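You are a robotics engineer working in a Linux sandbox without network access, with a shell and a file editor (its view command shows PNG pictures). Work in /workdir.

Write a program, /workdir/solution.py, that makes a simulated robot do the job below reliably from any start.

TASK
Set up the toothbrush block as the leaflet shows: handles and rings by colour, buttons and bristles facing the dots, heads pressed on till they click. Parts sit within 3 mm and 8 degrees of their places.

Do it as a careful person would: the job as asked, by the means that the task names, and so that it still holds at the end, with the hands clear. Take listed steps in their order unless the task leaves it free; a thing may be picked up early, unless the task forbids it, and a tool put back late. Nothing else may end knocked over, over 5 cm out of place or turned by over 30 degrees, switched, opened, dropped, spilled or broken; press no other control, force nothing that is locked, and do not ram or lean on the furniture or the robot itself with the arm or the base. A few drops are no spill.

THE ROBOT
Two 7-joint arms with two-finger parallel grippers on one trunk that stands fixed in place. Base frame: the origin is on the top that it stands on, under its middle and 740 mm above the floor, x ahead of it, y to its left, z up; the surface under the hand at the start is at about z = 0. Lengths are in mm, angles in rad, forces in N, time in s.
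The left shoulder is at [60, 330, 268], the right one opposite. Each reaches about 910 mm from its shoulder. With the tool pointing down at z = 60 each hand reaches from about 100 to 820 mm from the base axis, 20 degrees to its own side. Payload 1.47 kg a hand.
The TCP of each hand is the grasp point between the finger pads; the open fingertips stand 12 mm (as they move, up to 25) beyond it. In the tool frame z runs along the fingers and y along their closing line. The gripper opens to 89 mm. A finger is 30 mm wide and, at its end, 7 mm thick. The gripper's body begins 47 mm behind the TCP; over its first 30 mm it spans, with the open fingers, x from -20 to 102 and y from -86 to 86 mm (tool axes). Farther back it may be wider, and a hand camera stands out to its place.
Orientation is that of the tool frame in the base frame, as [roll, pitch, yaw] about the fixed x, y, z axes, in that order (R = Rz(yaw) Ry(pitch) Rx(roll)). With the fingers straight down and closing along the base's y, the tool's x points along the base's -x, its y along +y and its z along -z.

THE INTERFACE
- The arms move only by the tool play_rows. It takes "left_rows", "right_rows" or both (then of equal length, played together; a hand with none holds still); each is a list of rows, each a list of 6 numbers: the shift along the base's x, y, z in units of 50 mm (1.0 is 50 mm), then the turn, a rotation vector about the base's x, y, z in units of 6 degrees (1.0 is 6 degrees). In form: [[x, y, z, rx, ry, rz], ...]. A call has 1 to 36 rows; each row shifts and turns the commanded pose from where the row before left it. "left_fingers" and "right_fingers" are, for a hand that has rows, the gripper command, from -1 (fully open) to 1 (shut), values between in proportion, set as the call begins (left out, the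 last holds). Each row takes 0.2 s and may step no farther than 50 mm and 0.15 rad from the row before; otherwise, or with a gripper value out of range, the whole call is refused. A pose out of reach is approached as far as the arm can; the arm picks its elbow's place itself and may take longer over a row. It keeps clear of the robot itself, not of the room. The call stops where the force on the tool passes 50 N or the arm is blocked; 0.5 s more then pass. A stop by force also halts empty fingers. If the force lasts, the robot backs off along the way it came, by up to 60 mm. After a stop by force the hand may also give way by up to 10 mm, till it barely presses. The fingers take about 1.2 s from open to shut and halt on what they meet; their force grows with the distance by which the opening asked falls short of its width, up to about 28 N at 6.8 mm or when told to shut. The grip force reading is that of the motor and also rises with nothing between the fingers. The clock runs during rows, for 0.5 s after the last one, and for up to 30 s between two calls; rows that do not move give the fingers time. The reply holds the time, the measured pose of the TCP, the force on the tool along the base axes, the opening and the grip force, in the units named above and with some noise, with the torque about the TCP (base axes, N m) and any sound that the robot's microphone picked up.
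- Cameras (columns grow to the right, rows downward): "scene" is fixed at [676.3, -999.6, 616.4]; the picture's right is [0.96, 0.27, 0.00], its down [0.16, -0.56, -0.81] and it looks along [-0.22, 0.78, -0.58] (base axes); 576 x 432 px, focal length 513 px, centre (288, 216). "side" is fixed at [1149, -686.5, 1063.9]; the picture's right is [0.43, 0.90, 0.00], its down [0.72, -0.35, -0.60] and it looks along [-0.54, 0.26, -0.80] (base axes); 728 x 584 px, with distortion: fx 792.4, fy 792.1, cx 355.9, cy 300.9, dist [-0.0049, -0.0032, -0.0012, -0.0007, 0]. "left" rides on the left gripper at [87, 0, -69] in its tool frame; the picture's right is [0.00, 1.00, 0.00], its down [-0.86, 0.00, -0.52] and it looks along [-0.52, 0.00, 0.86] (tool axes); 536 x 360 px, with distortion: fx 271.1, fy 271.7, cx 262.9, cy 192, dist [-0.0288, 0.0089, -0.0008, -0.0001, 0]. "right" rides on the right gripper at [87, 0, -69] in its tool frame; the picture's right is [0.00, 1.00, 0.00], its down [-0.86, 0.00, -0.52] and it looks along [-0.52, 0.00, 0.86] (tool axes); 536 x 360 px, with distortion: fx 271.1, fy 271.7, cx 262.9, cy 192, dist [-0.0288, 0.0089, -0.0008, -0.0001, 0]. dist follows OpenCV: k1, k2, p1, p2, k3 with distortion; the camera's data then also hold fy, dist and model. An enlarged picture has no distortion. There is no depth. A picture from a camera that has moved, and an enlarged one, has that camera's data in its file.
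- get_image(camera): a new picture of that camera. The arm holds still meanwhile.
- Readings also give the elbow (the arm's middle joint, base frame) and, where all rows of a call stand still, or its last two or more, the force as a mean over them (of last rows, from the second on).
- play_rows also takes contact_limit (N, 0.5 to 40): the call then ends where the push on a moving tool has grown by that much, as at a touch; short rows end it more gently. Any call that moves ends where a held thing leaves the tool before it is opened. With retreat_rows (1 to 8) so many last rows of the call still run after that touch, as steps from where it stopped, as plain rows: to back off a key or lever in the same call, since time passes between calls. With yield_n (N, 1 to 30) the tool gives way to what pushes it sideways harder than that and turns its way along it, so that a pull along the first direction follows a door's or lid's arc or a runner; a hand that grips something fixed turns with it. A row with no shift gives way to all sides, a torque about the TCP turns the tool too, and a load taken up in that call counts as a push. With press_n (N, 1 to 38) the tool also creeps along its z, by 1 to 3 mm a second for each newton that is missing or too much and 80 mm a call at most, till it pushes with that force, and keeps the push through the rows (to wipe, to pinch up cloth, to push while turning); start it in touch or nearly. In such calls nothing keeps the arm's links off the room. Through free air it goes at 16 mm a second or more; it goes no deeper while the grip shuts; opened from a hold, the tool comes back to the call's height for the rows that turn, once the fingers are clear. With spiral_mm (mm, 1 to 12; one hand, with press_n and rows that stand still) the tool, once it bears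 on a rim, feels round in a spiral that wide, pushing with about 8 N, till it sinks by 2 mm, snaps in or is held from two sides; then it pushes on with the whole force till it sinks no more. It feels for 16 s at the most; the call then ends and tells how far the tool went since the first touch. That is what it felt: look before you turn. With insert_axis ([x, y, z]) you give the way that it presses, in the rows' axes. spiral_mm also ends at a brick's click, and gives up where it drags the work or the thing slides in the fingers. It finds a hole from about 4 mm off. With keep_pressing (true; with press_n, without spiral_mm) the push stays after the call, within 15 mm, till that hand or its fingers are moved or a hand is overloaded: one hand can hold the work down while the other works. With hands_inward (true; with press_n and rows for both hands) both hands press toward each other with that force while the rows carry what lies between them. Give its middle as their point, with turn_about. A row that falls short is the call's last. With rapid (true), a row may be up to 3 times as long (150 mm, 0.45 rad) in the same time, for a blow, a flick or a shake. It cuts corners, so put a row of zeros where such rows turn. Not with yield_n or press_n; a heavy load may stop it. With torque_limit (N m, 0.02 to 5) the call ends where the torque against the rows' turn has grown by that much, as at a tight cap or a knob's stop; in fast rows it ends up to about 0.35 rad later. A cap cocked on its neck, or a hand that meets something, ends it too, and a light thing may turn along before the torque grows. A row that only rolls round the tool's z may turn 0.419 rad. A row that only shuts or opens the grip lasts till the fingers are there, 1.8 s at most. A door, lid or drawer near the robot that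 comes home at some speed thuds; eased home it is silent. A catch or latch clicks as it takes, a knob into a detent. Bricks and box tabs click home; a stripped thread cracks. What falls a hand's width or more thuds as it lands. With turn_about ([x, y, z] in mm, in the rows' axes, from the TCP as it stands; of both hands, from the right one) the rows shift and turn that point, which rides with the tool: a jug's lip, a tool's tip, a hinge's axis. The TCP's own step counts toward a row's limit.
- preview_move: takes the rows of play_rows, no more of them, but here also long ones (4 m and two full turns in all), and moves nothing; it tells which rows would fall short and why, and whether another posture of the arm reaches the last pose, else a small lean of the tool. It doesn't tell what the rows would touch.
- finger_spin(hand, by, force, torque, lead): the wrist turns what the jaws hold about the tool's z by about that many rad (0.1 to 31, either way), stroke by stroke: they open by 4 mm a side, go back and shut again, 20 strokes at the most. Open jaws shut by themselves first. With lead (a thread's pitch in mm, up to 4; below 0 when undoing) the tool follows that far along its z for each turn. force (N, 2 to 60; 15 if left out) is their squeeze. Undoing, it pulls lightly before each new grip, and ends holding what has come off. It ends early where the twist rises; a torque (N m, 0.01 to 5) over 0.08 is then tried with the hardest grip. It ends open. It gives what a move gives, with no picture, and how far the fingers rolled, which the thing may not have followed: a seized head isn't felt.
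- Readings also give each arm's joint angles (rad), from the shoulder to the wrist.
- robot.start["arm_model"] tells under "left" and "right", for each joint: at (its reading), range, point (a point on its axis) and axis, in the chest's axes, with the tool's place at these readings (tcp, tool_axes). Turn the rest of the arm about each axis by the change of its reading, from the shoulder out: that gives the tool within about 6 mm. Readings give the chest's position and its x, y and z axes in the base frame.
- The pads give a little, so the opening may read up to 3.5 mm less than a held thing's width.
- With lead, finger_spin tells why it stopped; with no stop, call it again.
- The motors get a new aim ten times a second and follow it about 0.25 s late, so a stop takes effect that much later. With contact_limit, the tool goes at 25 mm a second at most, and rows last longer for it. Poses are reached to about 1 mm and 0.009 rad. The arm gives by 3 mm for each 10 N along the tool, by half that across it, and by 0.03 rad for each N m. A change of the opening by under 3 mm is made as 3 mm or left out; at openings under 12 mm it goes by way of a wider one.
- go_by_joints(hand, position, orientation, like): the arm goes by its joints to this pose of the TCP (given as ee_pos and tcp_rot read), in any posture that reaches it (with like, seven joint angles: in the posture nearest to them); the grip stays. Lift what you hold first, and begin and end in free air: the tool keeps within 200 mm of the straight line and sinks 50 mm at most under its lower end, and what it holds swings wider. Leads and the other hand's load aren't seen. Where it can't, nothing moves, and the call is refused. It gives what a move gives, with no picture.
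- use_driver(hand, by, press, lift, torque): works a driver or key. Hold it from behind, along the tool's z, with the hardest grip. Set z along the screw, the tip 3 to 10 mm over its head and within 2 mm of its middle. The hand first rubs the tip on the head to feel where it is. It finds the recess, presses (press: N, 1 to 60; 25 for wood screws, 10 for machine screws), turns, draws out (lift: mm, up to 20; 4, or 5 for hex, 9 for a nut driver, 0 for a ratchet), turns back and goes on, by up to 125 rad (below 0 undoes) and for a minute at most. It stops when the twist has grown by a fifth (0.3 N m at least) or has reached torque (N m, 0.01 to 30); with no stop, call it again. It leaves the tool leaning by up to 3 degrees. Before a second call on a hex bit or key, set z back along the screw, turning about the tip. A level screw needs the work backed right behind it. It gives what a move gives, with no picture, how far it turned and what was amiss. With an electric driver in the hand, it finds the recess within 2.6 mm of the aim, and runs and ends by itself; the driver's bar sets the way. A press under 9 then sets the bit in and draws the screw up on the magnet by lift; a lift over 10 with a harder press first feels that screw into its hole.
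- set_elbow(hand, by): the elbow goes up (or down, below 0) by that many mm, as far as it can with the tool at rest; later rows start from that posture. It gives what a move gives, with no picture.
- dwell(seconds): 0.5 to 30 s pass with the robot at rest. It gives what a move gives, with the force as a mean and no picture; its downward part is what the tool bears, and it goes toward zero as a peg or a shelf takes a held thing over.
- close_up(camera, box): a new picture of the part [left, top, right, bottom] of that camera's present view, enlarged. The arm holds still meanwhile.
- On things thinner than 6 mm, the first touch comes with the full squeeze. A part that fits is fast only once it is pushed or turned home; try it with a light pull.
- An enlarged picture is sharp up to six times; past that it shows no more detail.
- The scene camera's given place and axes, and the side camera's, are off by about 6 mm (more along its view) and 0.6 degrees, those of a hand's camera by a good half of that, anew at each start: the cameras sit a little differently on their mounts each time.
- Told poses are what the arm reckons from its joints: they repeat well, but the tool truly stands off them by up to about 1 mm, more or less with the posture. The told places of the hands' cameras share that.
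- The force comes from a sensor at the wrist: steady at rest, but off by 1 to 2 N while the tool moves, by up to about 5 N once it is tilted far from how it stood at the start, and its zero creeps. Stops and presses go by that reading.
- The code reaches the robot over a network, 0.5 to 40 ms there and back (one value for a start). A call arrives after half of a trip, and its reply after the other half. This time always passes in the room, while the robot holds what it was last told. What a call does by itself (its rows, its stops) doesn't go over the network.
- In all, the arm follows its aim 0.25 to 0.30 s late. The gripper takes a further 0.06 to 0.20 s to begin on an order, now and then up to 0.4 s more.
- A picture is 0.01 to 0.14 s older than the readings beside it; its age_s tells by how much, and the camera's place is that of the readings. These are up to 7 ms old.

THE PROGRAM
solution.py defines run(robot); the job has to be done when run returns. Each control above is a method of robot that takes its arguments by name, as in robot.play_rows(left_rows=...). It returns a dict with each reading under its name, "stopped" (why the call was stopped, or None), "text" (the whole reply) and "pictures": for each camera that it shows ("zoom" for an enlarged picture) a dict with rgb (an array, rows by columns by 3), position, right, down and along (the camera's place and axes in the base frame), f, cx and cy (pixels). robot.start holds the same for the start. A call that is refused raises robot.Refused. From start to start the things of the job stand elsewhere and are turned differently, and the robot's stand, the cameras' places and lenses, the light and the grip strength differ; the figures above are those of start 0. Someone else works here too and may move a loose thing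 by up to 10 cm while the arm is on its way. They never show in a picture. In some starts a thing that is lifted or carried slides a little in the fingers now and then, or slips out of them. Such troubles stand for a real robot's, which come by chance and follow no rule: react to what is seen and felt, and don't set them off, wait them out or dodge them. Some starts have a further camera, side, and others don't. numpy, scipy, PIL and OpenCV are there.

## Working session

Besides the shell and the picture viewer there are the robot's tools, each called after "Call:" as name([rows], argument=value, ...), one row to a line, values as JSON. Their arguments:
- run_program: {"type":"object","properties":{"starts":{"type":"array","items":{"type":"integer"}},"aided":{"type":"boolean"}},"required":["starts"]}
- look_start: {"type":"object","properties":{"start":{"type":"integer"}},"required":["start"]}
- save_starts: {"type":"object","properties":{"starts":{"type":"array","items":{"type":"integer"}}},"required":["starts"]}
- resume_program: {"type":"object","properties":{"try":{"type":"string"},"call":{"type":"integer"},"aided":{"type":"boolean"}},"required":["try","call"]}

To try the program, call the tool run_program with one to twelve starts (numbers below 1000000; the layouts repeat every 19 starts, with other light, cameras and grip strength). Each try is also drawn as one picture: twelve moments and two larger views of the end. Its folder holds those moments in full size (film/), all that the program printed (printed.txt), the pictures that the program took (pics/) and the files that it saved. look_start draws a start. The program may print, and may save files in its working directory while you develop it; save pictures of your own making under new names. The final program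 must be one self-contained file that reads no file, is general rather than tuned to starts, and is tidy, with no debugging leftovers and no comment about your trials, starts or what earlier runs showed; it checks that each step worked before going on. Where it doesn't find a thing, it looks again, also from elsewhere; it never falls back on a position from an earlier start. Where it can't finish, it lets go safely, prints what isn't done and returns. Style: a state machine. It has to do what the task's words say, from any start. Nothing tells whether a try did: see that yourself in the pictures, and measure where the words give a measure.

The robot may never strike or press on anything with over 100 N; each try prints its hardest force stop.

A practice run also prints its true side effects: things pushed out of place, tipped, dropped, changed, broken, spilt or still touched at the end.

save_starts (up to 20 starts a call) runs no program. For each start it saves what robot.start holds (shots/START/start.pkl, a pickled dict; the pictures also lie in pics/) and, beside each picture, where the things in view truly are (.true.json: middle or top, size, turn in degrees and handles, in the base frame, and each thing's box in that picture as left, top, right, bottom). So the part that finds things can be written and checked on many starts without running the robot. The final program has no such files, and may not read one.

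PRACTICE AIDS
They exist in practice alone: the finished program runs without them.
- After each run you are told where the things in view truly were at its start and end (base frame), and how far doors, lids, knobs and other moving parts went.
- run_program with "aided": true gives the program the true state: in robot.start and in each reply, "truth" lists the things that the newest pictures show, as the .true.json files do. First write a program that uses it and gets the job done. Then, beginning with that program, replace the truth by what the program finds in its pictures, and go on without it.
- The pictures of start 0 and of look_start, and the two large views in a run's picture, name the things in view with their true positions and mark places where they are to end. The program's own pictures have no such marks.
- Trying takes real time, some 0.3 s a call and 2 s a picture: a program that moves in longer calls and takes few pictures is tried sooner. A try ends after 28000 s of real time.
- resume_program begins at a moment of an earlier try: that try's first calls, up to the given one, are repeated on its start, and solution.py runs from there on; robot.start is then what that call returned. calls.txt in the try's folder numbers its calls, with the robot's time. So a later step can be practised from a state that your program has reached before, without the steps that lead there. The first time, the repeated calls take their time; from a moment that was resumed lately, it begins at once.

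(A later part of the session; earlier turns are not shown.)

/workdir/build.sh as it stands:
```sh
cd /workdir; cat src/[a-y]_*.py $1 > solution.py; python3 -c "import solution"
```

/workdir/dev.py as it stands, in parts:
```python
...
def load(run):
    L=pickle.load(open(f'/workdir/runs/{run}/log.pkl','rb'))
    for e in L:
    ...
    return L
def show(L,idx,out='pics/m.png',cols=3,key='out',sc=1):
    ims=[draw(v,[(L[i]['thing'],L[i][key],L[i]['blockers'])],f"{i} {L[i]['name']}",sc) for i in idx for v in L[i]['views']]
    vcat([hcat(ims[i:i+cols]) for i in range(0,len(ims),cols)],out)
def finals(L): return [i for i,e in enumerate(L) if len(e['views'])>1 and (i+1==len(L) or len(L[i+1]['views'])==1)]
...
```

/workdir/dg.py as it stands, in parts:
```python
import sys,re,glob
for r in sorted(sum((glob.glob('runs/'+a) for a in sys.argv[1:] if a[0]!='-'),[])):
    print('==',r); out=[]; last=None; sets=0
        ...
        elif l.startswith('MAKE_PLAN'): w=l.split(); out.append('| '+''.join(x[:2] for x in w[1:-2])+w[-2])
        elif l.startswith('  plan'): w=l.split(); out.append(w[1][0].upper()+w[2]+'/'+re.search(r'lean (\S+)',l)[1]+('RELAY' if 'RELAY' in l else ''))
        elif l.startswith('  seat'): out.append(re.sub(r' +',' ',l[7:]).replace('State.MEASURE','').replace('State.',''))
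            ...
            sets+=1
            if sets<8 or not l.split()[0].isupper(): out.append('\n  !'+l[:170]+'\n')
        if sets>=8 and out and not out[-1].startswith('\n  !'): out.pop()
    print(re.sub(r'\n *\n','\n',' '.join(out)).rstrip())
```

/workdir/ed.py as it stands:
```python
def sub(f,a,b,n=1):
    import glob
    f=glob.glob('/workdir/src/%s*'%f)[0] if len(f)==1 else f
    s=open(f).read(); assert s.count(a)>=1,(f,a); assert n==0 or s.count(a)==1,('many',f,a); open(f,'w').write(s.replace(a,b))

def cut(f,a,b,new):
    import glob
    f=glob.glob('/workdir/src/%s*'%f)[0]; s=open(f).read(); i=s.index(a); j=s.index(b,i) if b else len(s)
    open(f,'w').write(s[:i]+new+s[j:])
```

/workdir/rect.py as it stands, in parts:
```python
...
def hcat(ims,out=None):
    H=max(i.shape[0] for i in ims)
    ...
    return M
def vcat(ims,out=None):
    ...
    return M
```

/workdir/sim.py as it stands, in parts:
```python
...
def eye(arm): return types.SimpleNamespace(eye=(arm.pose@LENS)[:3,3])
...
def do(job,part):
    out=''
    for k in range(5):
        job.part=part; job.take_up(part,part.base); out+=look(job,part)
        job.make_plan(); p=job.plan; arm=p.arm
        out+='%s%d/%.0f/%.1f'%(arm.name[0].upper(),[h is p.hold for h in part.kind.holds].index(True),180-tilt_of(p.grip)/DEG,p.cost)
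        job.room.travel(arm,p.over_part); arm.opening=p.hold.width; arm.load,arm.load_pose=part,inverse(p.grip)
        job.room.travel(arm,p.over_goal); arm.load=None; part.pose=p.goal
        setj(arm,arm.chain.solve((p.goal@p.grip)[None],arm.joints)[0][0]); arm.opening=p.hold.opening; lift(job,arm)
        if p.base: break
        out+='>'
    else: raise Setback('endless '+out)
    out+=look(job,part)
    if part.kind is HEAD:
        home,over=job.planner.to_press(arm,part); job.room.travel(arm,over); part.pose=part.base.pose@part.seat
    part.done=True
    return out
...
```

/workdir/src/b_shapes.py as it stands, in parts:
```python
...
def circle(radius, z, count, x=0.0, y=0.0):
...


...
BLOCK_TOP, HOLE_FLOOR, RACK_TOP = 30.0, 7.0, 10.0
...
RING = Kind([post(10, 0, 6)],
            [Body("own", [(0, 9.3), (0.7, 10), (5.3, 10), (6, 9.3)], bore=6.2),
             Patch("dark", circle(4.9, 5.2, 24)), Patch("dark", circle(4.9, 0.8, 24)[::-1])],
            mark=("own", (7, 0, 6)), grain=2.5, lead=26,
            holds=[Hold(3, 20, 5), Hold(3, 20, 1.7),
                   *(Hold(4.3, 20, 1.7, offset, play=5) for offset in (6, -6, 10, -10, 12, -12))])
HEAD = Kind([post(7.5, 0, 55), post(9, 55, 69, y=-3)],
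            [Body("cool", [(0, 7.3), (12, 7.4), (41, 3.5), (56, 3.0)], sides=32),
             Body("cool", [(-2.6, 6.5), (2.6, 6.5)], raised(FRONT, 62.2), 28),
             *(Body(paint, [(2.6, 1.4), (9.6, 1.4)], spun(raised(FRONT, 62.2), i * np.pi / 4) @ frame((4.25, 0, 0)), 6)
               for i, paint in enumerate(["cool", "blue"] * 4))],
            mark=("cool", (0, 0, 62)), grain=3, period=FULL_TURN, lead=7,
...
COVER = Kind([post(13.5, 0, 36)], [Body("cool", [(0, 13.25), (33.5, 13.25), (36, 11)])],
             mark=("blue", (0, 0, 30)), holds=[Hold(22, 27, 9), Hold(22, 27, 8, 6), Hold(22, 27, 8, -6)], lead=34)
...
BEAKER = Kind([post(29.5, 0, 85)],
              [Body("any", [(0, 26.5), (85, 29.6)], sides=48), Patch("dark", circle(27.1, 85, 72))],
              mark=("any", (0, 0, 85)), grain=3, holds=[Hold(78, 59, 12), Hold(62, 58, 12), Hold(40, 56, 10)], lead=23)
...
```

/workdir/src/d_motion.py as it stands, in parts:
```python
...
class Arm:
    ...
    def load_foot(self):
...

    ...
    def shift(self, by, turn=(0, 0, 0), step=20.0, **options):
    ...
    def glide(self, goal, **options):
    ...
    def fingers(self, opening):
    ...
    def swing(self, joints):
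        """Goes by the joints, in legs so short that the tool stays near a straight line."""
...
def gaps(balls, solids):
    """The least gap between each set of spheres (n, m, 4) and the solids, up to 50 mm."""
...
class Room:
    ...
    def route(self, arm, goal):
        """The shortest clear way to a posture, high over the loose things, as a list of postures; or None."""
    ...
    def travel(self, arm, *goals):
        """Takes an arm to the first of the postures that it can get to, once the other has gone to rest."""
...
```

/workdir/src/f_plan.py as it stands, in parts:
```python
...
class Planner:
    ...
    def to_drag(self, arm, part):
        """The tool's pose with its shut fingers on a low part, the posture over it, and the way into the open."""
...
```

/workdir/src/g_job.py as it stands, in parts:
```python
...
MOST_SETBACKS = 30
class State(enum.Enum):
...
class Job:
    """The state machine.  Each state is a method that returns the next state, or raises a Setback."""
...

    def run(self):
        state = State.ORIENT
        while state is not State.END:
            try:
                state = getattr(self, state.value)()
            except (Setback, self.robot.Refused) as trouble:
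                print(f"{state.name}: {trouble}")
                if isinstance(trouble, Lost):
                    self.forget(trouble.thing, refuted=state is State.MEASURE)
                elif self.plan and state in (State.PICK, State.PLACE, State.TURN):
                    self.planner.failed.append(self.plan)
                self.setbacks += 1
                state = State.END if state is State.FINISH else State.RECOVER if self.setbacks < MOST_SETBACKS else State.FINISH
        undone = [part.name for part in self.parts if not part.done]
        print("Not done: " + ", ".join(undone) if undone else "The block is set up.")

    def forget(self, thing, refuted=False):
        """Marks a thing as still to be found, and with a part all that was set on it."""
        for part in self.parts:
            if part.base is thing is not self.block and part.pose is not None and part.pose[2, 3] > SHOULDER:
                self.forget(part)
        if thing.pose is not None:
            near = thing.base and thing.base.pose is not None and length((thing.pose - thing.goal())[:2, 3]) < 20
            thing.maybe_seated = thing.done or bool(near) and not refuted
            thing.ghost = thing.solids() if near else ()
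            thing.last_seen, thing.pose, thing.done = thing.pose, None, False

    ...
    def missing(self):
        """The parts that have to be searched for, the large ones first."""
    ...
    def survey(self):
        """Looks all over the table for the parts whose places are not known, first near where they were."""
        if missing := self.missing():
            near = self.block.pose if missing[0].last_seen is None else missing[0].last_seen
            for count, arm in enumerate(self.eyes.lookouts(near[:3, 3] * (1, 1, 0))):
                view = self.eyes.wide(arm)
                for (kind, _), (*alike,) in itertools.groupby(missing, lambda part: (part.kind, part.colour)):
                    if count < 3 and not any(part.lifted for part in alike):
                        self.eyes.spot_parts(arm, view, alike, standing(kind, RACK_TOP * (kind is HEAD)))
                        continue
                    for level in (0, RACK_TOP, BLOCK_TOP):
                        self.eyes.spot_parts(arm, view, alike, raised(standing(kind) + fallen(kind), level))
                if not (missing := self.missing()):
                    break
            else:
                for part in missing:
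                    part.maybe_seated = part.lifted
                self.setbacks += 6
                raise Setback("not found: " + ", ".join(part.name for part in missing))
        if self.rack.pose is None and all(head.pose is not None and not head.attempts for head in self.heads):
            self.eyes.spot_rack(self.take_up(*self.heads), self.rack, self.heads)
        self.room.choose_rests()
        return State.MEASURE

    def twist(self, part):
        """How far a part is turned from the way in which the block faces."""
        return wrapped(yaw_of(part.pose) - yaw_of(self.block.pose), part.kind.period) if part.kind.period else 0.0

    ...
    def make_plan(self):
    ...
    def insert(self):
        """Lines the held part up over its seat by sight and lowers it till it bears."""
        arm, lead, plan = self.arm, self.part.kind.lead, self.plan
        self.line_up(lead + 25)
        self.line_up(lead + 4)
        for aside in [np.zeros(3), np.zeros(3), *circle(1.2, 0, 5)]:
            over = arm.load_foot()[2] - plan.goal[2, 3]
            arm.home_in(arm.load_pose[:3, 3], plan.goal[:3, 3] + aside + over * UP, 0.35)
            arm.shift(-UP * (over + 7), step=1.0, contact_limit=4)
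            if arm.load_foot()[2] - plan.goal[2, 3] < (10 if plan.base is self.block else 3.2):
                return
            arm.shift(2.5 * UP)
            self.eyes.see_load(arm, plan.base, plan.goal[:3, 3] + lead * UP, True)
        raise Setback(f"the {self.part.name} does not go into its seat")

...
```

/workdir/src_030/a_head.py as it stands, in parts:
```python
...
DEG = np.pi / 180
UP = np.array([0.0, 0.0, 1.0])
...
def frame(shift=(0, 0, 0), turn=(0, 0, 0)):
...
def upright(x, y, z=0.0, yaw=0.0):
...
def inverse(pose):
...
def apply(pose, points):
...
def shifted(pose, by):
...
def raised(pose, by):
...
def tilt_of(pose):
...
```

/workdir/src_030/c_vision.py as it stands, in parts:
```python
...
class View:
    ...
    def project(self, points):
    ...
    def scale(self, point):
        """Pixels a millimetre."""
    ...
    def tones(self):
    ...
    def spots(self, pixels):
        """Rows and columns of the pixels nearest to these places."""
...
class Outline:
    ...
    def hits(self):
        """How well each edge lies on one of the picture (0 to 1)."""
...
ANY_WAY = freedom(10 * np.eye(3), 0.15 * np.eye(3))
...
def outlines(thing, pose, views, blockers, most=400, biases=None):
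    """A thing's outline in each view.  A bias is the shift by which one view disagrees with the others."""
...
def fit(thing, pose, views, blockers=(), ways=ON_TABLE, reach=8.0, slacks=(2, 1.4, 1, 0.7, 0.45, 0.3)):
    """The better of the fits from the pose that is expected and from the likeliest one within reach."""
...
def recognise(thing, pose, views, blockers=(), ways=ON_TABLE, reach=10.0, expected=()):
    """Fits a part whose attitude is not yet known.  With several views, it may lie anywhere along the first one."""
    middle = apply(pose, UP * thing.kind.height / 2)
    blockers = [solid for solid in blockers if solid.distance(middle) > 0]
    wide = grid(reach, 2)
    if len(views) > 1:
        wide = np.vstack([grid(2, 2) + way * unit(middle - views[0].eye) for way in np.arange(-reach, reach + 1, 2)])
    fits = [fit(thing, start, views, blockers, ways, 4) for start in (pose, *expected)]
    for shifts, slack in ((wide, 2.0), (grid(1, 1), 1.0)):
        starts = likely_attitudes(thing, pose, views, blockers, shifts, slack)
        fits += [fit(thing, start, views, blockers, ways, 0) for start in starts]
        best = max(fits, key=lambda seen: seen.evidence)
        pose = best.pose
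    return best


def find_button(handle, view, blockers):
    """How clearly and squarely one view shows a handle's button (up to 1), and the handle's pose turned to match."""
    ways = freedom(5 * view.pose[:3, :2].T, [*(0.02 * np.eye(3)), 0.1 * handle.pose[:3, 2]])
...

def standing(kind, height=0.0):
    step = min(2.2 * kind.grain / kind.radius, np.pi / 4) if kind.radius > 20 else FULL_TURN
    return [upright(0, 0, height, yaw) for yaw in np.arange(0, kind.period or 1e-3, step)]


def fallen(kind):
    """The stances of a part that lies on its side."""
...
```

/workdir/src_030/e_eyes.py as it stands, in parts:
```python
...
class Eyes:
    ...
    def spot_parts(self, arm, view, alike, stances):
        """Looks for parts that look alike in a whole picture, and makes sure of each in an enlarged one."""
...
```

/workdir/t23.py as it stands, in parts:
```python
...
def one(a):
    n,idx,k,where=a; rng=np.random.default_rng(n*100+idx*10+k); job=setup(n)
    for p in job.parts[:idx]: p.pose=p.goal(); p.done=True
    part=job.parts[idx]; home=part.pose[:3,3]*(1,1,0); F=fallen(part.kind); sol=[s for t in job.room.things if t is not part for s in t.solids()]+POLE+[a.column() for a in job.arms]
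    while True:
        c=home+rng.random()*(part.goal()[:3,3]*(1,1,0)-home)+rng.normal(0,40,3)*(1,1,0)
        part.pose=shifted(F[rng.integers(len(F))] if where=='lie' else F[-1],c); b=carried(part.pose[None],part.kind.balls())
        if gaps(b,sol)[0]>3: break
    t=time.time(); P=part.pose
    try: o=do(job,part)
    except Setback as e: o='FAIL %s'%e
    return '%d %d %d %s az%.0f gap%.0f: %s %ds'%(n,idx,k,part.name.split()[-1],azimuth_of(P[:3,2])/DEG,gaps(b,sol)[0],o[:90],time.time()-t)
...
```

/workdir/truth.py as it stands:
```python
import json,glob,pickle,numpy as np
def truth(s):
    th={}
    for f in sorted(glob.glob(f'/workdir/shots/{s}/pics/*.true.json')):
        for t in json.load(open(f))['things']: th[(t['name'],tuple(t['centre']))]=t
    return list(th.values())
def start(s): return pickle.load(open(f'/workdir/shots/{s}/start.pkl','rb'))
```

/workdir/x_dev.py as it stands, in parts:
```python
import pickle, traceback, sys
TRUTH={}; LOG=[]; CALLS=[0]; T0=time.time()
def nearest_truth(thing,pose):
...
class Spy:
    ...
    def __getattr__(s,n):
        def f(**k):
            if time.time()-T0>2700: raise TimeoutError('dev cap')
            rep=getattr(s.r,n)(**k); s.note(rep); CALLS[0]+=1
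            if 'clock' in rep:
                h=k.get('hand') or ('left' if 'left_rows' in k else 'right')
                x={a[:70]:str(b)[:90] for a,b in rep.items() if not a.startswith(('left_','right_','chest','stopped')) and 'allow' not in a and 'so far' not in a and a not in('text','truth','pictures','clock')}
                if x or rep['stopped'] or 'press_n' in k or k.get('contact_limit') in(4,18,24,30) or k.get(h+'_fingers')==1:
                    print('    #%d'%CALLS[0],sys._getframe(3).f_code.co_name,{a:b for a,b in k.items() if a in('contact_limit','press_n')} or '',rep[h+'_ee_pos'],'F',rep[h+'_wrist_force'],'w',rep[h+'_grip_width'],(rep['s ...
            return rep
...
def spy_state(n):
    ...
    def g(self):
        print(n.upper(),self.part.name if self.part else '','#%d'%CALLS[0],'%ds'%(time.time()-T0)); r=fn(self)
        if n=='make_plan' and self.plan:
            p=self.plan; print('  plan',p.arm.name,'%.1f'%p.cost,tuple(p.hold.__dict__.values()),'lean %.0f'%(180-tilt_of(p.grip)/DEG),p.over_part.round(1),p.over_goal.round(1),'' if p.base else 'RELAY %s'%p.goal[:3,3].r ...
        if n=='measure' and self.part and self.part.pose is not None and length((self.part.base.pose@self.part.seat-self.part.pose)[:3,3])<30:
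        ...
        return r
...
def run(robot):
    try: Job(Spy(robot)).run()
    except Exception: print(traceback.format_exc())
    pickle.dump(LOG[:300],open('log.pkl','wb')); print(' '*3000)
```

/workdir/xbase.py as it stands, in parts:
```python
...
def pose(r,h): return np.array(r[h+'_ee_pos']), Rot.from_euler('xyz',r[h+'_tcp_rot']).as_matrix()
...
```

```bash
cd /workdir && python3 - <<'EOF'
from ed import *
sub('sim.py','''        job.make_plan(); p=job.plan; arm=p.arm
''','''        if job.make_plan() is State.DRAG:
            tool,over,way=job.planner.to_drag(job.arm,part); job.room.travel(job.arm,over); part.pose=shifted(part.pose,.6*way); out+='D%.0f>'%(180-tilt_of(tool)/DEG); continue
        p=job.plan; arm=p.arm
''')
sub('sim.py','for k in range(5):','for k in range(9):')
sub('t23.py',"if gaps(b,sol)[0]>3: break","if 0<gaps(b,sol)[0]<(5 if len(sys.argv)>5 else 99): break")
sub('t23.py',"if where=='lie' else F[-1],c)","if where=='lie' and part.kind is not RING else np.eye(4),c)")
EOF
timeout 560 python3 t23.py '[0,3,5,7,8]' '[8,3,12,16]' 1 lie tight
```

```text
8 0 0 handle az-42 gap1: D0>D0>R2/55/7.4 8s
3 0 0 handle az14 gap3: L3/55/13.2>L0/0/0.8 5s
12 0 0 handle az29 gap2: R2/90/11.6>R3/55/7.4 9s
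16 0 0 handle az-93 gap4: R3/55/7.6 6s
8 3 0 ring az0 gap4: R4/0/3.9 2s
3 3 0 ring az0 gap1: L5/0/4.4 1s
12 3 0 ring az0 gap5: R5/0/3.6 1s
16 3 0 ring az0 gap4: R2/12/3.7 2s
8 5 0 head az102 gap3: D0>R1/78/11.6>R2/45/6.7 14s
3 5 0 head az-4 gap4: L2/90/12.2>L2/45/7.4 5s
12 5 0 head az-61 gap3: R3/78/14.1>R2/45/7.2 8s
16 5 0 head az135 gap2: D0>D0>R2/45/11.1 9s
8 7 0 cover az65 gap1: R2/102/14.9>R1/55/5.0 3s
3 7 0 cover az33 gap1: L2/35/8.5 1s
12 7 0 cover az-131 gap3: D0>D0>R2/45/11.4 6s
16 7 0 cover az164 gap3: D0>L1/55/6.9 5s
8 8 0 tube az-87 gap2: R4/90/13.9>R5/55/10.1 5s
3 8 0 tube az129 gap4: D12>L4/102/15.7>L5/45/10.5 10s
12 8 0 tube az51 gap1: FAIL there is no way to get at the tube 0s
16 8 0 tube az-39 gap0: R4/90/12.4>R5/35/10.9 5s
```

```bash
cd /workdir && ls -la runs/030_start47/log.pkl runs/030_start46/log.pkl && cat > x_drop.py <<'EOF'

# practice only: drops parts on purpose, to exercise the recovery
_place=Job.place; _init=Job.__init__; _measure=Job.measure; _survey=Job.survey; MOST_SETBACKS=80
def init(self,robot):
    _init(self,robot); self.rng=np.random.default_rng(int(abs(robot.start['left_ee_pos'][0])*10)+SEED); P=self.parts
    self.drops={P[i].name:n for i,n in DROPS.items()}
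    if ONLY: self.parts=[P[i] for i in ONLY]
def place(self):
    arm,part,rng=self.arm,self.part,self.rng
    if self.drops.get(part.name) and self.plan.base:
        self.drops[part.name]-=1; phase=rng.choice(['lift','travel','travel','over','lineup'])
        if phase=='travel':
            r=self.room.route(arm,self.plan.over_goal)
            if r is not None: arm.swing(arm.joints+(r[0]-arm.joints)*rng.uniform(.3,.9))
        elif phase!='lift': self.room.travel(arm,self.plan.over_goal)
        if phase=='lineup': arm.glide(raised(self.plan.goal,part.kind.lead+rng.uniform(25,40))@inverse(arm.load_pose))
        else: arm.shift(np.zeros(3),rng.normal(0,7*DEG,3)*(1,1,0))
        print('DROP:',part.name,phase,arm.load_foot().round())
        arm.fingers(arm.opening+12); arm.shift(15*UP); arm.fingers(0)
    return _place(self)
def skip(self,part):
    print('SKIP:',part.name); self.parts.remove(part)
    for p in list(self.parts):
        if p.base is part: skip(self,p)
def measure(self):
    if ONLY and self.heads[0] in self.parts: self.parts=[p for p in self.parts if p.kind is not HEAD]
    if self.part in self.parts and self.part.attempts>8 and not self.part.done: skip(self,self.part)
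    return _measure(self)
def survey(self):
    try: return _survey(self)
    except Setback as e:
        for p in list(self.parts):
            if p.name in str(e) and 'not found' in str(e) and p in self.parts:
                p.gone=getattr(p,'gone',0)+1
                if p.gone>1: skip(self,p)
        raise
Job.__init__,Job.place,Job.measure,Job.survey=init,place,measure,survey
EOF
python3 - <<'EOF'
from ed import *
sub('x_dev.py',"if time.time()-T0>2700","if time.time()-T0>CAP")
sub('x_dev.py',"CALLS=[0];","CALLS=[0]; CAP=2700;")
sub('x_dev.py',"if n=='make_plan' and self.plan:","if n=='make_plan' and r is State.PICK:")
sub('x_dev.py',"LOG[:300]","LOG[:400]")
sub('dg.py',"        elif l.startswith('  plan')","        elif l.startswith('DRAG '): out.append('DRAG')\n        elif l.startswith('  plan')")
sub('dg.py',"if sets<8 or","if sets<N or"); sub('dg.py',"if sets>=8 and","if sets>=N and"); sub('dg.py',"import sys,re,glob","import sys,re,glob\nN=60 if '-a' in sys.argv else 8")
EOF
echo "SEED=0; DROPS={6:2,7:2,9:1,8:1}; ONLY=[6,7,9,8,4,5]" > x_cfg.py; sh build.sh "x_dev.py x_cfg.py x_drop.py"
```

```text
-rw-r--r-- 1 agent agent 11768620 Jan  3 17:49 runs/030_start46/log.pkl
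-rw-r--r-- 1 agent agent  9114152 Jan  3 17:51 runs/030_start47/log.pkl
```

Call:
run_program(starts=[50], aided=true)

```text
start 50: the program ran to its end; ended at 1226 s after 861 calls; force stops 0; side effects: none; picture: runs/032_start50/film.png
truly, at the start (base frame, mm): toothbrush block middle [352.0, -176.0, 15.0], turned -110.0 degrees; teal toothbrush handle middle [177.0, -137.0, 79.0], turned -28.0 degrees; teal marker ring middle [390.0, -420.0, 3.0], turned 25.0 degrees; brush cover middle [552.0, -240.0, 18.0], turned -154.0 degrees; pink toothbrush handle middle [125.0, 20.0, 79.0], turned -84.0 degrees; pink marker ring middle [597.0, -481.0, 13.0], turned -154.0 degrees; brush cover middle [285.0, -352.0, 18.0], turned -150.0 degrees; rinsing beaker middle [757.0, -433.0, 43.0], turned 54.0 degrees; mint toothpaste tube middle [112.0, -50.0, 65.0], turned -50.0 degrees; brush head middle [469.0, -386.0, 44.0], turned -75.0 degrees; brush head middle [505.0, -422.0, 44.0], turned -10.0 degrees; leaflet middle [584.0, 14.0, 133.0], turned -47.0 degrees
truly, at the end (base frame, mm): toothbrush block middle [352.0, -176.0, 15.0], turned -110.0 degrees; teal toothbrush handle middle [177.0, -137.0, 79.0], turned -28.0 degrees; teal marker ring middle [389.0, -420.0, 3.0], turned 25.0 degrees; brush cover middle [624.0, -335.0, 13.0], turned 21.0 degrees; pink toothbrush handle middle [125.0, 20.0, 79.0], turned -84.0 degrees; pink marker ring middle [597.0, -481.0, 13.0], turned -154.0 degrees; brush cover middle [430.0, -296.0, 14.0], turned -119.0 degrees; rinsing beaker middle [757.0, -433.0, 43.0], turned 54.0 degrees; mint toothpaste tube middle [112.0, -50.0, 65.0], turned -50.0 degrees; brush head middle [470.0, -385.0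, 44.0], turned -73.0 degrees; brush head middle [505.0, -422.0, 44.0], turned -10.0 degrees; leaflet middle [584.0, 14.0, 133.0], turned -47.0 degrees
```

```bash
cd /workdir; python3 dg.py '032_*' -a | sed 's/#[0-9]*//g' | cut -c1-400; n=$(grep -n "^DROP" runs/032_start50/printed.txt | head -1 | cut -d: -f1); tail -n +$n runs/032_start50/printed.txt | grep -v " confirm " | cut -c1-150 | head -70
```

```text
== runs/032_start50
| teco R0.8/0 
  !DROP: teal cover travel [ 473. -373.  184.]
 thud, thud@ 
  !PLACE: the teal cover is not where it was expected
  !MEASURE: the teal cover is not where it was expected
 | teco R12.5/101RELAY | teco R4.9/55 
  !DROP: teal cover travel [ 568. -380.  223.]
 thud@ 
  !PLACE: the teal cover is not where it was expected
 | teco R14.7/115RELAY | teco R5.0/55 
  !PLACE: the teal cover does not go into its seat
 | teco R5.8/45 
  !PLACE: the teal cover does not go into its seat
 | teco R5.9/54 
  !PLACE: the teal cover does not go into its seat
 | teco R6.7/55 
  !PLACE: the teal cover does not go into its seat
 | teco R7.7/54 
  !PLACE: the teal cover does not go into its seat
  !SKIP: teal cover
 | pico R1.6/12 
  !DROP: pink cover lift [ 277. -350.  182.]
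 thud@ 
  !PLACE: the pink cover is not where it was expected
 | pico R6.2/55 
  !DROP: pink cover travel [ 479. -413.  186.]
 thud@ 
  !PLACE: the pink cover is not where it was expected
 | pico R6.7/46 
  !PLACE: the pink head is not where it was expected
  !TypeError: 'NoneType' object is not subscriptable
DROP: teal brush's cover travel [ 473. -373.  184.]
    #73 place  [481.0, -372.3, 219.1] F [0.5, 0.3, -0.2] w 38.4  {'heard': 'thud, thud'}
    #75 place  [481.5, -371.9, 233.7] F [0.3, 0.3, -0.4] w 0.0  
PLACE: the teal brush's cover is not where it was expected
RECOVER teal brush's cover #75 145s
REVIEW teal brush's cover #77 146s
SURVEY teal brush's cover #88 157s
MEASURE teal brush's cover #88 157s
  [34] #90 measure teal cover 1 p0.43 s0.23 sh1.00 d -8.3 -13.1 0.1 err 176.0 -46.3 45.0 y-0.0 t4.8/0
MEASURE: the teal brush's cover is not where it was expected
RECOVER teal brush's cover #90 160s
REVIEW teal brush's cover #92 161s
SURVEY teal brush's cover #103 172s
  [39] #106 spot_parts teal cover 1 p1.00 s0.53 sh1.00 d -0.8 0.0 1.5 err -0.6 -1.1 -0.5 y-0.0 t95.0/90
  [40] #107 spot_parts teal cover 1 p1.00 s0.90 sh1.00 d 1.1 1.5 0.3 err 1.5 -0.7 -0.5 y-0.0 t91.1/90
MEASURE teal brush's cover #107 177s
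  [41] #109 measure teal cover 1 p1.00 s0.68 sh1.00 d 0.5 0.8 1.4 err 1.8 0.6 -0.5 y0.0 t95.5/90
  [42] #111 measure teal cover 2 p1.00 s0.73 sh1.00 d -0.1 1.2 -3.0 err 2.1 1.0 -1.7 y0.0 t89.5/90
MAKE_PLAN teal brush's cover #111 183s
  plan right 12.5 (22, 27, 9, 0, None, 9) lean 101 [ 0.2  0.2  0.   2.   0.   0.8 -0.1] [ 0.2  0.1  0.   2.1 -0.2  0.9  1. ] RELAY [ 548. -256.   13.]
PICK teal brush's cover #111 188s
  [43] #114 touch_up teal cover 1 p1.00 s0.74 sh1.00 d -1.3 -0.8 0.0 err 0.8 0.2 -1.7 y0.0 t89.5/90
  [44] #116 touch_up teal cover 1 p1.00 s0.76 sh1.00 d 1.1 0.7 0.0 err 1.9 0.9 -1.7 y0.0 t89.5/90
    #120 move {'contact_limit': 3} [606.6, -220.3, 27.3] F [0.1, -0.1, 1.0] w 35.6 stopped in row 7 (right hand): TOUCH 
    #121 grasp  [606.7, -220.4, 27.8] F [0.1, -0.8, 1.9] w 26.0  
PLACE teal brush's cover #123 206s
  [45] #127 see_held teal cover 2 p1.00 s0.59 sh0.74 d 0.1 -0.2 0.0 err 1.4 -0.6 -0.6 y-0.0 t90.1/89
    #128 move {'contact_limit': 4} [562.8, -268.3, 36.5] F [-0.8, -0.1, 1.0] w 26.0  
    #129 set_down {'contact_limit': 3} [562.6, -268.0, 27.8] F [-0.6, -0.2, 1.2] w 26.0 stopped in row 15 (right hand): TOUCH 
MEASURE teal brush's cover #133 225s
  [46] #135 measure teal cover 1 p1.00 s0.71 sh1.00 d -0.5 -0.2 1.0 err 1.1 -0.3 -0.1 y-0.0 t93.2/90
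  [47] #137 measure teal cover 2 p1.00 s0.80 sh1.00 d 0.0 0.2 -1.3 err 0.8 -0.4 -0.5 y-0.0 t90.0/90
MAKE_PLAN teal brush's cover #137 230s
  plan right 4.9 (22, 27, 8, 6, None, 9) lean 55 [-0.1  0.6  0.   1.3  0.4  1.7  0.6] [-0.5 -0.4  0.   3.  -0.7 -0.6  0.4] 
PICK teal brush's cover #137 230s
  [48] #141 touch_up teal cover 1 p1.00 s0.99 sh0.31 d 1.6 -0.9 0.0 err 2.4 -1.4 -0.5 y-0.0 t90.0/90
  [49] #143 touch_up teal cover 1 p1.00 s0.96 sh1.00 d -0.0 0.3 0.0 err 0.8 -0.2 -0.5 y-0.0 t90.0/90
    #147 grasp  [568.7, -272.8, 29.0] F [2.1, 0.8, 0.3] w 26.4  
DROP: teal brush's cover travel [ 568. -380.  223.]
    #152 place  [579.6, -391.6, 249.3] F [0.8, 0.3, -0.4] w 38.4  {'heard': 'thud'}
    #154 place  [579.9, -392.5, 264.8] F [1.2, 0.2, -0.1] w 0.0  
PLACE: the teal brush's cover is not where it was expected
RECOVER teal brush's cover #154 251s
REVIEW teal brush's cover #156 252s
SURVEY teal brush's cover #167 264s
  [54] #171 spot_parts teal cover 1 p1.00 s0.61 sh1.00 d 0.4 -0.1 1.0 err 1.6 -1.6 -0.5 y-0.0 t93.3/90
MEASURE teal brush's cover #171 269s
  [55] #173 measure teal cover 1 p1.00 s0.73 sh1.00 d 0.2 1.0 0.3 err 1.5 -1.1 -0.5 y0.0 t94.2/90
  [56] #175 measure teal cover 2 p1.00 s0.67 sh1.00 d 1.5 -0.1 -1.7 err 2.6 -1.6 -1.2 y0.0 t91.1/90
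MAKE_PLAN teal brush's cover #175 276s
  plan right 14.7 (22, 27, 8, -6, None, 9) lean 115 [-0.3  0.9  0.   0.9 -0.2  1.   0.5] [ 0.1  0.3  0.   1.8 -0.5  1.   1.6] RELAY [ 618. -316.   13.
PICK teal brush's cover #175 284s
  [57] #178 touch_up teal cover 1 p1.00 s0.81 sh1.00 d -1.8 1.6 0.0 err 0.8 -0.0 -1.2 y0.0 t91.1/90
  [58] #180 touch_up teal cover 1 p1.00 s0.78 sh1.00 d 0.2 0.4 0.0 err 0.9 0.4 -1.2 y0.0 t91.1/90
    #188 grasp  [798.9, -558.2, 29.3] F [-1.2, 0.0, 1.9] w 26.4  
PLACE teal brush's cover #190 306s
  [59] #195 see_held teal cover 2 p0.90 s0.53 sh0.92 d -0.7 1.8 0.0 err 0.0 1.0 -1.1 y-0.0 t90.1/91
    #196 move {'contact_limit': 4} [626.2, -337.8, 38.7] F [-1.4, -0.5, 1.9] w 26.4  
    #197 set_down {'contact_limit': 3} [625.6, -337.8, 29.6] F [-1.5, -0.4, 2.5] w 26.4 stopped in row 15 (right hand): TOUCH 
MEASURE teal brush's cover #201 327s
  [60] #203 measure teal cover 1 p1.00 s0.69 sh1.00 d 0.5 -3.7 1.4 err 0.2 -1.4 0.2 y0.0 t94.6/90
  [61] #205 measure teal cover 2 p1.00 s0.82 sh1.00 d 0.4 1.0 -2.8 err 0.1 -0.6 -1.1 y0.0 t89.9/90
MAKE_PLAN teal brush's cover #205 332s
  plan right 5.0 (22, 27, 8, 6, None, 9) lean 55 [-0.2  0.6  0.   1.3  0.5  1.6  0.9] [-0.5 -0.4  0.   3.  -0.7 -0.6  0.4] 
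PICK teal brush's cover #205 332s
  [62] #209 touch_up teal cover 1 p1.00 s1.00 sh0.31 d 0.7 -1.2 0.0 err 0.8 -1.8 -1.1 y0.0 t89.9/90
  [63] #211 touch_up teal cover 1 p1.00 s0.70 sh1.00 d -0.5 1.0 0.0 err -0.4 0.4 -1.1 y0.0 t89.9/90
    #216 grasp  [627.8, -343.4, 29.2] F [2.6, 1.2, -0.4] w 26.4  
PLACE teal brush's cover #218 348s
  [64] #224 see_held teal cover 2 p1.00 s1.00 sh1.00 d 0.0 -0.1 -0.9 err 1.1 0.7 -0.8 y-0.0 t0.5/180
```

```bash
cd /workdir && tail -n 25 runs/032_start50/printed.txt | cut -c1-160 | grep -A14 Traceback; python3 - <<'EOF'
from dev import *
L=load('032_start50')
idx=[i for i in finals(L) if 'cover' in L[i]['name'] and L[i]['by']=='measure']
print(idx,[L[i]['truth']['tilt'] for i in idx]); print(L[idx[1]]['truth'])
ims=[]
for i in idx[:5]+idx[-2:-1]:
    e=L[i]
    for v in e['views'][:2]:
        p=v.project(apply(e['out'],(0,0,18))); R=30*v.scale(apply(e['out'],(0,0,18))); px=300; sc=px/2/R
        M=np.array([[sc,0,px/2-p[0]*sc],[0,sc,px/2-p[1]*sc]]); im=cv2.warpAffine(v.rgb,M,(px,px),flags=cv2.INTER_CUBIC)
        q=v.project(e['out'][:3,3]); cv2.circle(im,tuple(((q-p)*sc+px/2).astype(int).tolist()),3,(255,0,0),-1); cv2.putText(im,str(i),(2,12),0,.5,(0,0,0),1); ims.append(im)
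vcat([hcat(ims[i:i+4]) for i in range(0,len(ims),4)],'pics/m.png')
EOF
```

```text
[27, 42, 47, 56, 61, 89, 117, 145, 173, 201, 209, 217] [0, 90, 90, 90, 90, 90, 90, 90, 90, 0, 90, 90]
{'name': 'brush cover', 'centre': [604.0, -221.0, 14.0], 'size': [27.0, 27.0, 36.0], 'yaw': 106.0, 'tilt': 90, 'foot_top_z': [-5.0, 33.0]}
```

View /workdir/pics/m.png

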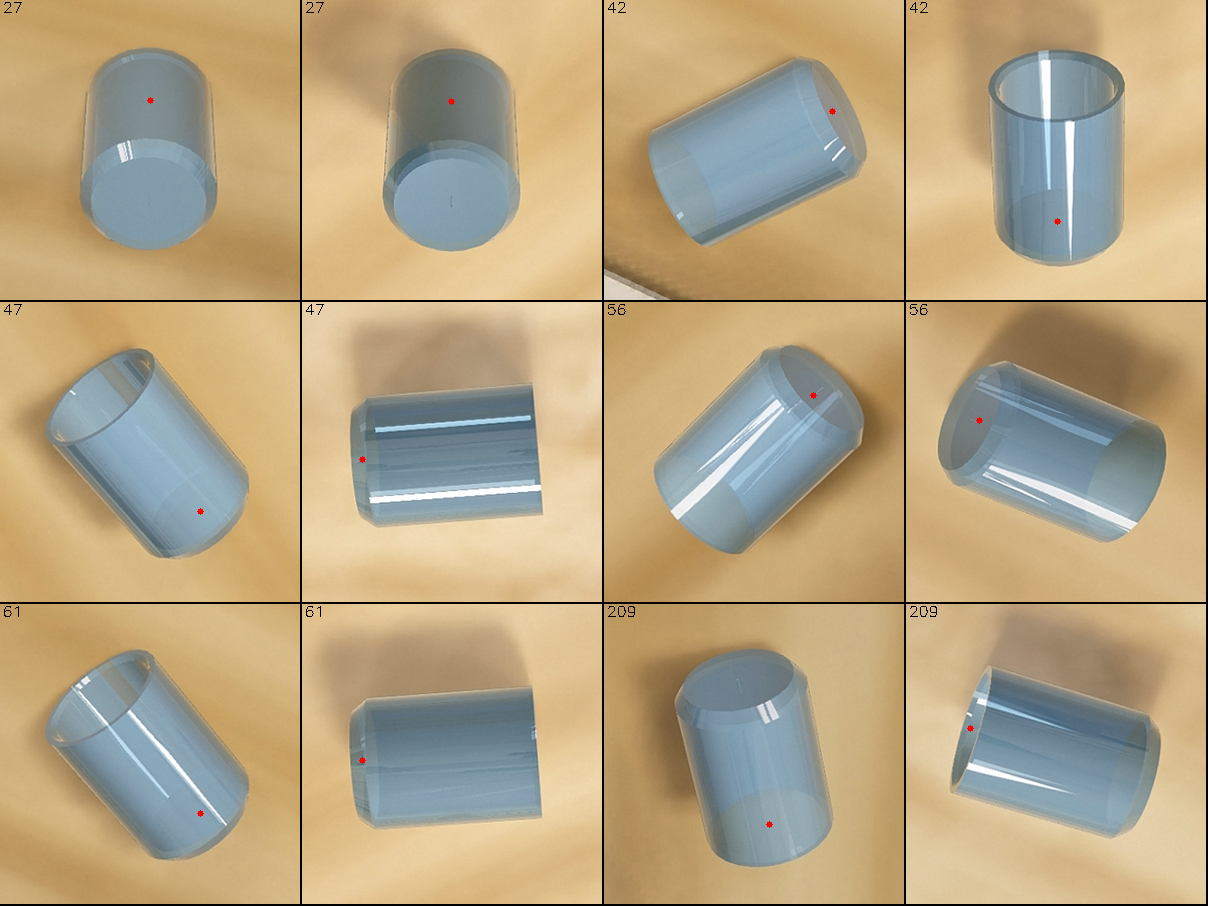

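```bash
cd /workdir && grep -A16 Traceback runs/032_start50/printed.txt | cut -c1-140 | tail -12; cat > t32.py <<'EOF'
from dev import *
def flipped(kind,pose): return pose@frame(UP*kind.height,(np.pi,0,0))
for run in sys.argv[1:]:
    L=load(run)
    for i in [i for i in finals(L) if L[i]['thing'].kind in(COVER,BEAKER) and L[i]['by']=='measure']:
        e=L[i]; th=e['thing']
        a=fit(th,e['out'],e['views'],e['blockers'],ANY_WAY,0); b=fit(th,flipped(th.kind,e['out']),e['views'],e['blockers'],ANY_WAY,0)
        print(run,i,e['name'][-6:],e['truth']['tilt'],e['truth']['centre'][2],'same %.0f s%.2f'%(a.evidence,a.sharp),'flip %.0f s%.2f'%(b.evidence,b.sharp))
EOF
python3 t32.py 032_start50 030_start47 030_start41 030_start43 030_start44 030_start49 030_start25
```

```text
    state = getattr(self, state.value)()
  File "solution.py", line 1955, in measure
    return _measure(self)
  File "solution.py", line 1914, in g
    print(n.upper(),self.part.name if self.part else '','#%d'%CALLS[0],'%ds'%(time.time()-T0)); r=fn(self)
                                                                                                  ~~^^^^^^
  File "solution.py", line 1622, in measure
    pose = self.eyes.measure(self.take_up(part, part.base), part)
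                             ~~~~~~~~~~~~^^^^^^^^^^^^^^^^^
  File "solution.py", line 1547, in take_up
    return self.use(min(self.arms, key=reach))
                    ~~~^^^^^^^^^^^^^^^^^^^^^^
032_start50 27  cover 0 18.0 same 139 s0.95 flip 142 s0.96
032_start50 42  cover 90 14.0 same 97 s0.69 flip 143 s0.92
032_start50 47  cover 90 13.0 same 119 s0.81 flip 144 s0.93
032_start50 56  cover 90 14.0 same 93 s0.67 flip 147 s0.94
032_start50 61  cover 90 13.0 same 122 s0.82 flip 154 s0.98
032_start50 89  cover 90 13.0 same 109 s0.76 flip 143 s0.93
032_start50 117  cover 90 13.0 same 109 s0.75 flip 141 s0.92
032_start50 145  cover 90 13.0 same 92 s0.70 flip 109 s0.77
032_start50 173  cover 90 13.0 same 101 s0.72 flip 102 s0.73
032_start50 201  cover 0 18.0 same 126 s0.90 flip 134 s0.94
032_start50 209  cover 90 14.0 same 151 s0.96 flip 119 s0.80
032_start50 217  cover 90 14.0 same 92 s0.67 flip 154 s0.98
030_start47 115  cover 0 18.0 same 124 s0.87 flip 137 s0.94
030_start47 123  cover 0 199.0 same 143 s0.93 flip 124 s0.87
030_start47 125  cover 0 18.0 same 121 s0.86 flip 120 s0.85
030_start47 133  cover 1 198.0 same 128 s0.88 flip 111 s0.83
030_start47 145 beaker 0 43.0 same 281 s0.79 flip 31 s0.38
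030_start47 153 beaker 0 50.0 same 312 s0.97 flip 83 s0.61
030_start41 138  cover 0 18.0 same 146 s0.98 flip 146 s0.98
030_start41 146  cover 1 198.0 same 122 s0.93 flip 100 s0.86
030_start41 148  cover 0 18.0 same 132 s0.91 flip 137 s0.94
030_start41 156  cover 0 198.0 same 125 s0.87 flip 118 s0.85
030_start41 168 beaker 0 43.0 same 337 s0.88 flip 88 s0.52
030_start41 176 beaker 0 50.0 same 321 s0.98 flip 66 s0.53
030_start43 100  cover 0 18.0 same 116 s0.84 flip 125 s0.88
030_start43 108  cover 0 199.0 same 129 s0.94 flip 106 s0.86
030_start43 110  cover 0 18.0 same 143 s0.97 flip 144 s0.97
030_start43 118  cover 3 198.0 same 115 s0.82 flip 66 s0.60
030_start43 131 beaker 0 43.0 same 243 s0.73 flip 15 s0.33
030_start43 139 beaker 0 50.0 same 271 s0.89 flip 61 s0.50
030_start44 111  cover 0 18.0 same 129 s0.92 flip 133 s0.95
030_start44 119  cover 2 198.0 same 112 s0.86 flip 102 s0.88
030_start44 121  cover 0 18.0 same 106 s0.78 flip 115 s0.83
030_start44 129  cover 0 198.0 same 112 s0.80 flip 100 s0.77
030_start44 142 beaker 0 43.0 same 252 s0.77 flip 13 s0.36
030_start44 150 beaker 0 50.0 same 274 s0.91 flip 47 s0.46
030_start49 93  cover 0 18.0 same 131 s0.91 flip 138 s0.95
030_start49 101  cover 0 198.0 same 132 s0.91 flip 116 s0.86
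030_start49 103  cover 0 18.0 same 129 s0.89 flip 131 s0.91
030_start49 111  cover 2 198.0 same 113 s0.89 flip 94 s0.83
030_start49 123 beaker 0 43.0 same 257 s0.79 flip 38 s0.44
030_start49 131 beaker 0 50.0 same 327 s0.99 flip 88 s0.62
030_start25 134  cover 0 18.0 same 145 s0.98 flip 143 s0.97
030_start25 142  cover 2 199.0 same 122 s0.88 flip 112 s0.88
030_start25 144  cover 0 18.0 same 140 s0.96 flip 129 s0.90
030_start25 152  cover 0 198.0 same 137 s0.95 flip 115 s0.89
030_start25 164 beaker 0 43.0 same 293 s0.84 flip 38 s0.44
030_start25 172 beaker 0 50.0 same 308 s0.97 flip 55 s0.49
```

```bash
cd /workdir && cat > t32.py <<'EOF'
from dev import *
def flipped(kind,pose): return pose@frame(UP*kind.height,(np.pi,0,0))
disc=np.vstack([circle(r,0,n) for r,n in((3,6),(6,12),(9,18))])
for run in sys.argv[1:]:
    L=load(run)
    for i in [i for i in finals(L) if L[i]['thing'].kind in(COVER,) and L[i]['by']=='measure' and L[i]['truth']['centre'][2]<100]:
        e=L[i]; th=e['thing']
        a=fit(th,e['out'],e['views'],e['blockers'],ANY_WAY,0); b=fit(th,flipped(th.kind,e['out']),e['views'],e['blockers'],ANY_WAY,0)
        if e['truth']['tilt']>45 and b.evidence>a.evidence: a,b=b,a
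        o=[]
        for v in e['views']:
            w=[]
            for z in(0,36):
                t=v.tones[v.spots(v.project(apply(a.pose,disc+UP*z)))]; w.append(np.median(t[:,1]-t[:,2]))
            o.append(round(float(w[0]-w[1]),3))
        inner=lambda f:[(int(l.hits()@~l.bounding),int((~l.bounding).sum())) for l in outlines(th,f.pose,e['views'],e['blockers'])]
        print(run,i,e['truth']['tilt'],o)
EOF
python3 t32.py 032_start50 030_start47 030_start41 030_start43 030_start44 030_start49 030_start25
```

```text
032_start50 27 0 [0.072, 0.13]
032_start50 42 90 [-0.131, 0.03]
032_start50 47 90 [0.023, 0.037]
032_start50 56 90 [-0.02, -0.016]
032_start50 61 90 [0.038, 0.068]
032_start50 89 90 [0.04, 0.124]
032_start50 117 90 [0.0, 0.004]
032_start50 145 90 [0.042, 0.272]
032_start50 173 90 [0.014, 0.147]
032_start50 201 0 [0.119, 0.095]
032_start50 209 90 [0.025, -0.016]
032_start50 217 90 [-0.198, -0.052]
030_start47 115 0 [0.143, 0.123]
030_start47 125 0 [0.123, 0.085]
030_start41 138 0 [0.135, 0.137]
030_start41 148 0 [0.135, 0.131]
030_start43 100 0 [0.097, 0.036]
030_start43 110 0 [0.084, 0.062]
030_start44 111 0 [0.076, 0.049]
030_start44 121 0 [0.076, 0.107]
030_start49 93 0 [0.121, 0.143]
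030_start49 103 0 [0.081, 0.136]
030_start25 134 0 [0.041, 0.108]
030_start25 144 0 [0.047, 0.102]
```

```bash
cd /workdir && grep -B8 "PLACE: the pink brush.s head" runs/032_start50/printed.txt | cut -c1-160; python3 - <<'EOF'
from ed import *
sub('c','''        pose = best.pose
    return best
''','''        pose = best.pose
    if thing.kind is COVER and tilt_of(pose) > 45 * DEG:
        end_for_end = pose @ frame(UP * thing.kind.height, (np.pi, 0, 0))
        fits.append(fit(thing, end_for_end, views, blockers, ways, 0))
    return max(fits, key=lambda seen: seen.evidence)
''')
sub('c','''        best = max(fits, key=lambda seen: seen.evidence)
        pose = best.pose
''','''        pose = max(fits, key=lambda seen: seen.evidence).pose
''')
from dev import *
L=load('032_start50')
idx=[i for i,e in enumerate(L) if e['by'] in('see_load','see_held')][-2:]
print(idx); show(L,idx,cols=2)
EOF
```

```text
  plan right 6.7 (22, 27, 8, -6, None, 9) lean 46 [ 0.3 -0.7  0.   2.9 -1.1  0.6  1.6] [-0.1  0.8  0.   1.  -0.2  2.1 -0.2] 
PICK pink brush's cover #816 1108s
  [218] #820 touch_up pink cover 1 p0.98 s0.81 sh1.00 d 0.5 0.2 0.0 err -0.2 0.6 -0.1 y-0.0 t90.9/90
  [219] #822 touch_up pink cover 1 p1.00 s0.76 sh1.00 d -0.8 0.0 0.0 err -1.0 0.7 -0.1 y-0.0 t90.9/90
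    #827 grasp  [419.2, -288.6, 29.7] F [-2.6, 0.1, 4.1] w 26.8  
PLACE pink brush's cover #829 1127s
  [220] #835 see_held pink cover 2 p0.91 s0.59 sh1.00 d -0.0 0.0 0.3 err 0.5 0.0 1.0 y0.0 t0.2/179
  [221] #835 see_load pink head 2 p0.22 s0.26 sh0.86 d -4.0 0.4 0.0 err 8.3 9.1 -9.7 y-5.2 t0.0/0
PLACE: the pink brush's head is not where it was expected
[221, 222]
```

View /workdir/pics/m.png

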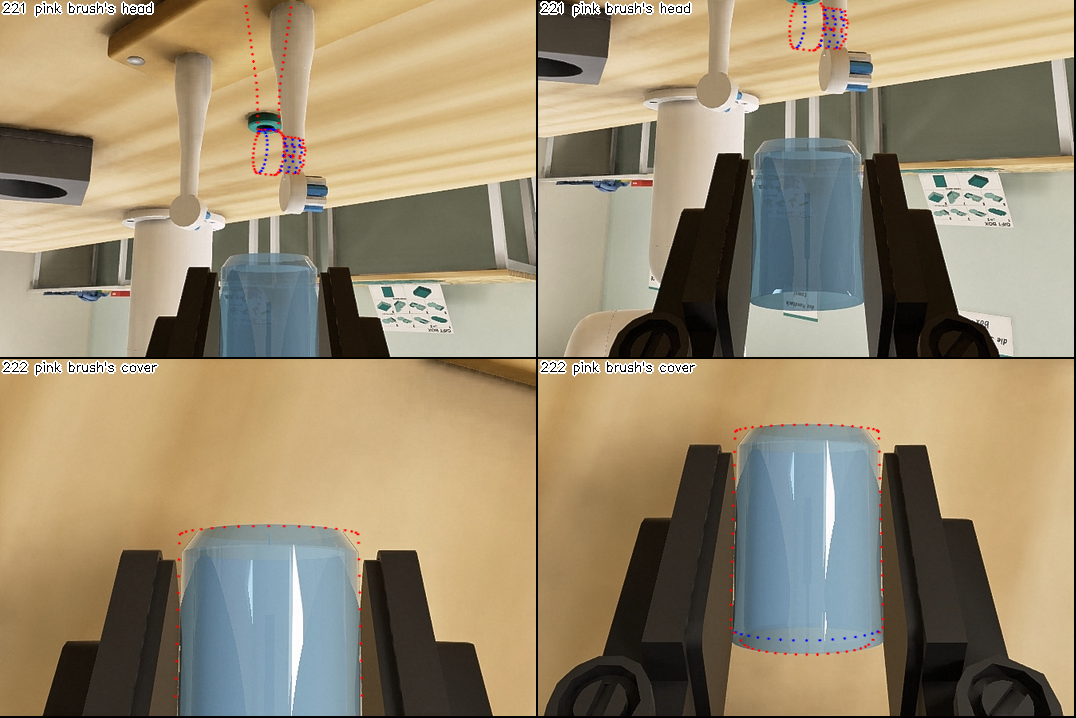

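```bash
cd /workdir && python3 - <<'EOF'
from ed import *
cut('g','''                for (kind, _), (*alike,) in itertools.groupby''','''                if not (missing := self.missing()):''','''                for _, alike in itertools.groupby(missing, lambda part: (part.kind, part.colour)):
                    self.look_for(arm, view, list(alike), thoroughly=count >= 3)
''')
sub('g','''    def twist(self, part):''','''    def look_for(self, arm, view, alike, thoroughly):
        """A part is expected to stand as it was laid out, unless it has been lifted."""
        kind, lifted = alike[0].kind, any(part.lifted for part in alike)
        usual = RACK_TOP if kind is HEAD and not lifted else 0.0
        if thoroughly or lifted:
            for level in dict.fromkeys((usual, 0.0, RACK_TOP, BLOCK_TOP)):
                self.eyes.spot_parts(arm, view, alike, raised(standing(kind) + fallen(kind), level))
        else:
            self.eyes.spot_parts(arm, view, alike, raised(standing(kind), usual))

    def twist(self, part):''')
sub('c','def standing(kind, height=0.0):','def standing(kind):')
sub('c','upright(0, 0, height, yaw)','upright(0, 0, 0, yaw)')
cut('g','    def run(self):','    def forget(self','''    def run(self):
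        state = State.ORIENT
        while state is not State.END:
            try:
                state = getattr(self, state.value)()
            except Exception as trouble:
                print(f"{state.name}: {trouble}")
                state = self.set_back(state, trouble)
        undone = [part.name for part in self.parts if not part.done]
        print("Not done: " + ", ".join(undone) if undone else "The block is set up.")

    def set_back(self, state, trouble):
        """Notes what went wrong in a state, and gives the state to go on with."""
        if isinstance(trouble, Lost):
            self.forget(trouble.thing, refuted=state is State.MEASURE)
        elif self.plan and state in (State.PICK, State.PLACE, State.TURN):
            self.planner.failed.append(self.plan)
        self.setbacks += 1
        if state is State.FINISH:
            return State.END
        return State.RECOVER if self.setbacks < MOST_SETBACKS else State.FINISH

''')
sub('x_dev.py',"raise TimeoutError('dev cap')","raise KeyboardInterrupt('dev cap')")
sub('x_dev.py',"    except Exception: print(traceback.format_exc())","    except BaseException: print(traceback.format_exc())")
sub('x_dev.py',"""'%ds'%(time.time()-T0)); r=fn(self)
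""","""'%ds'%(time.time()-T0))
        try: r=fn(self)
        except Setback: raise
        except Exception: print(traceback.format_exc()); raise
""")
EOF
echo "SEED=0; DROPS={i:1 for i in range(10)}; ONLY=[]; CAP=4500" > x_cfg.py; sh build.sh "x_dev.py x_cfg.py x_drop.py"
```

```text
(no output)
```

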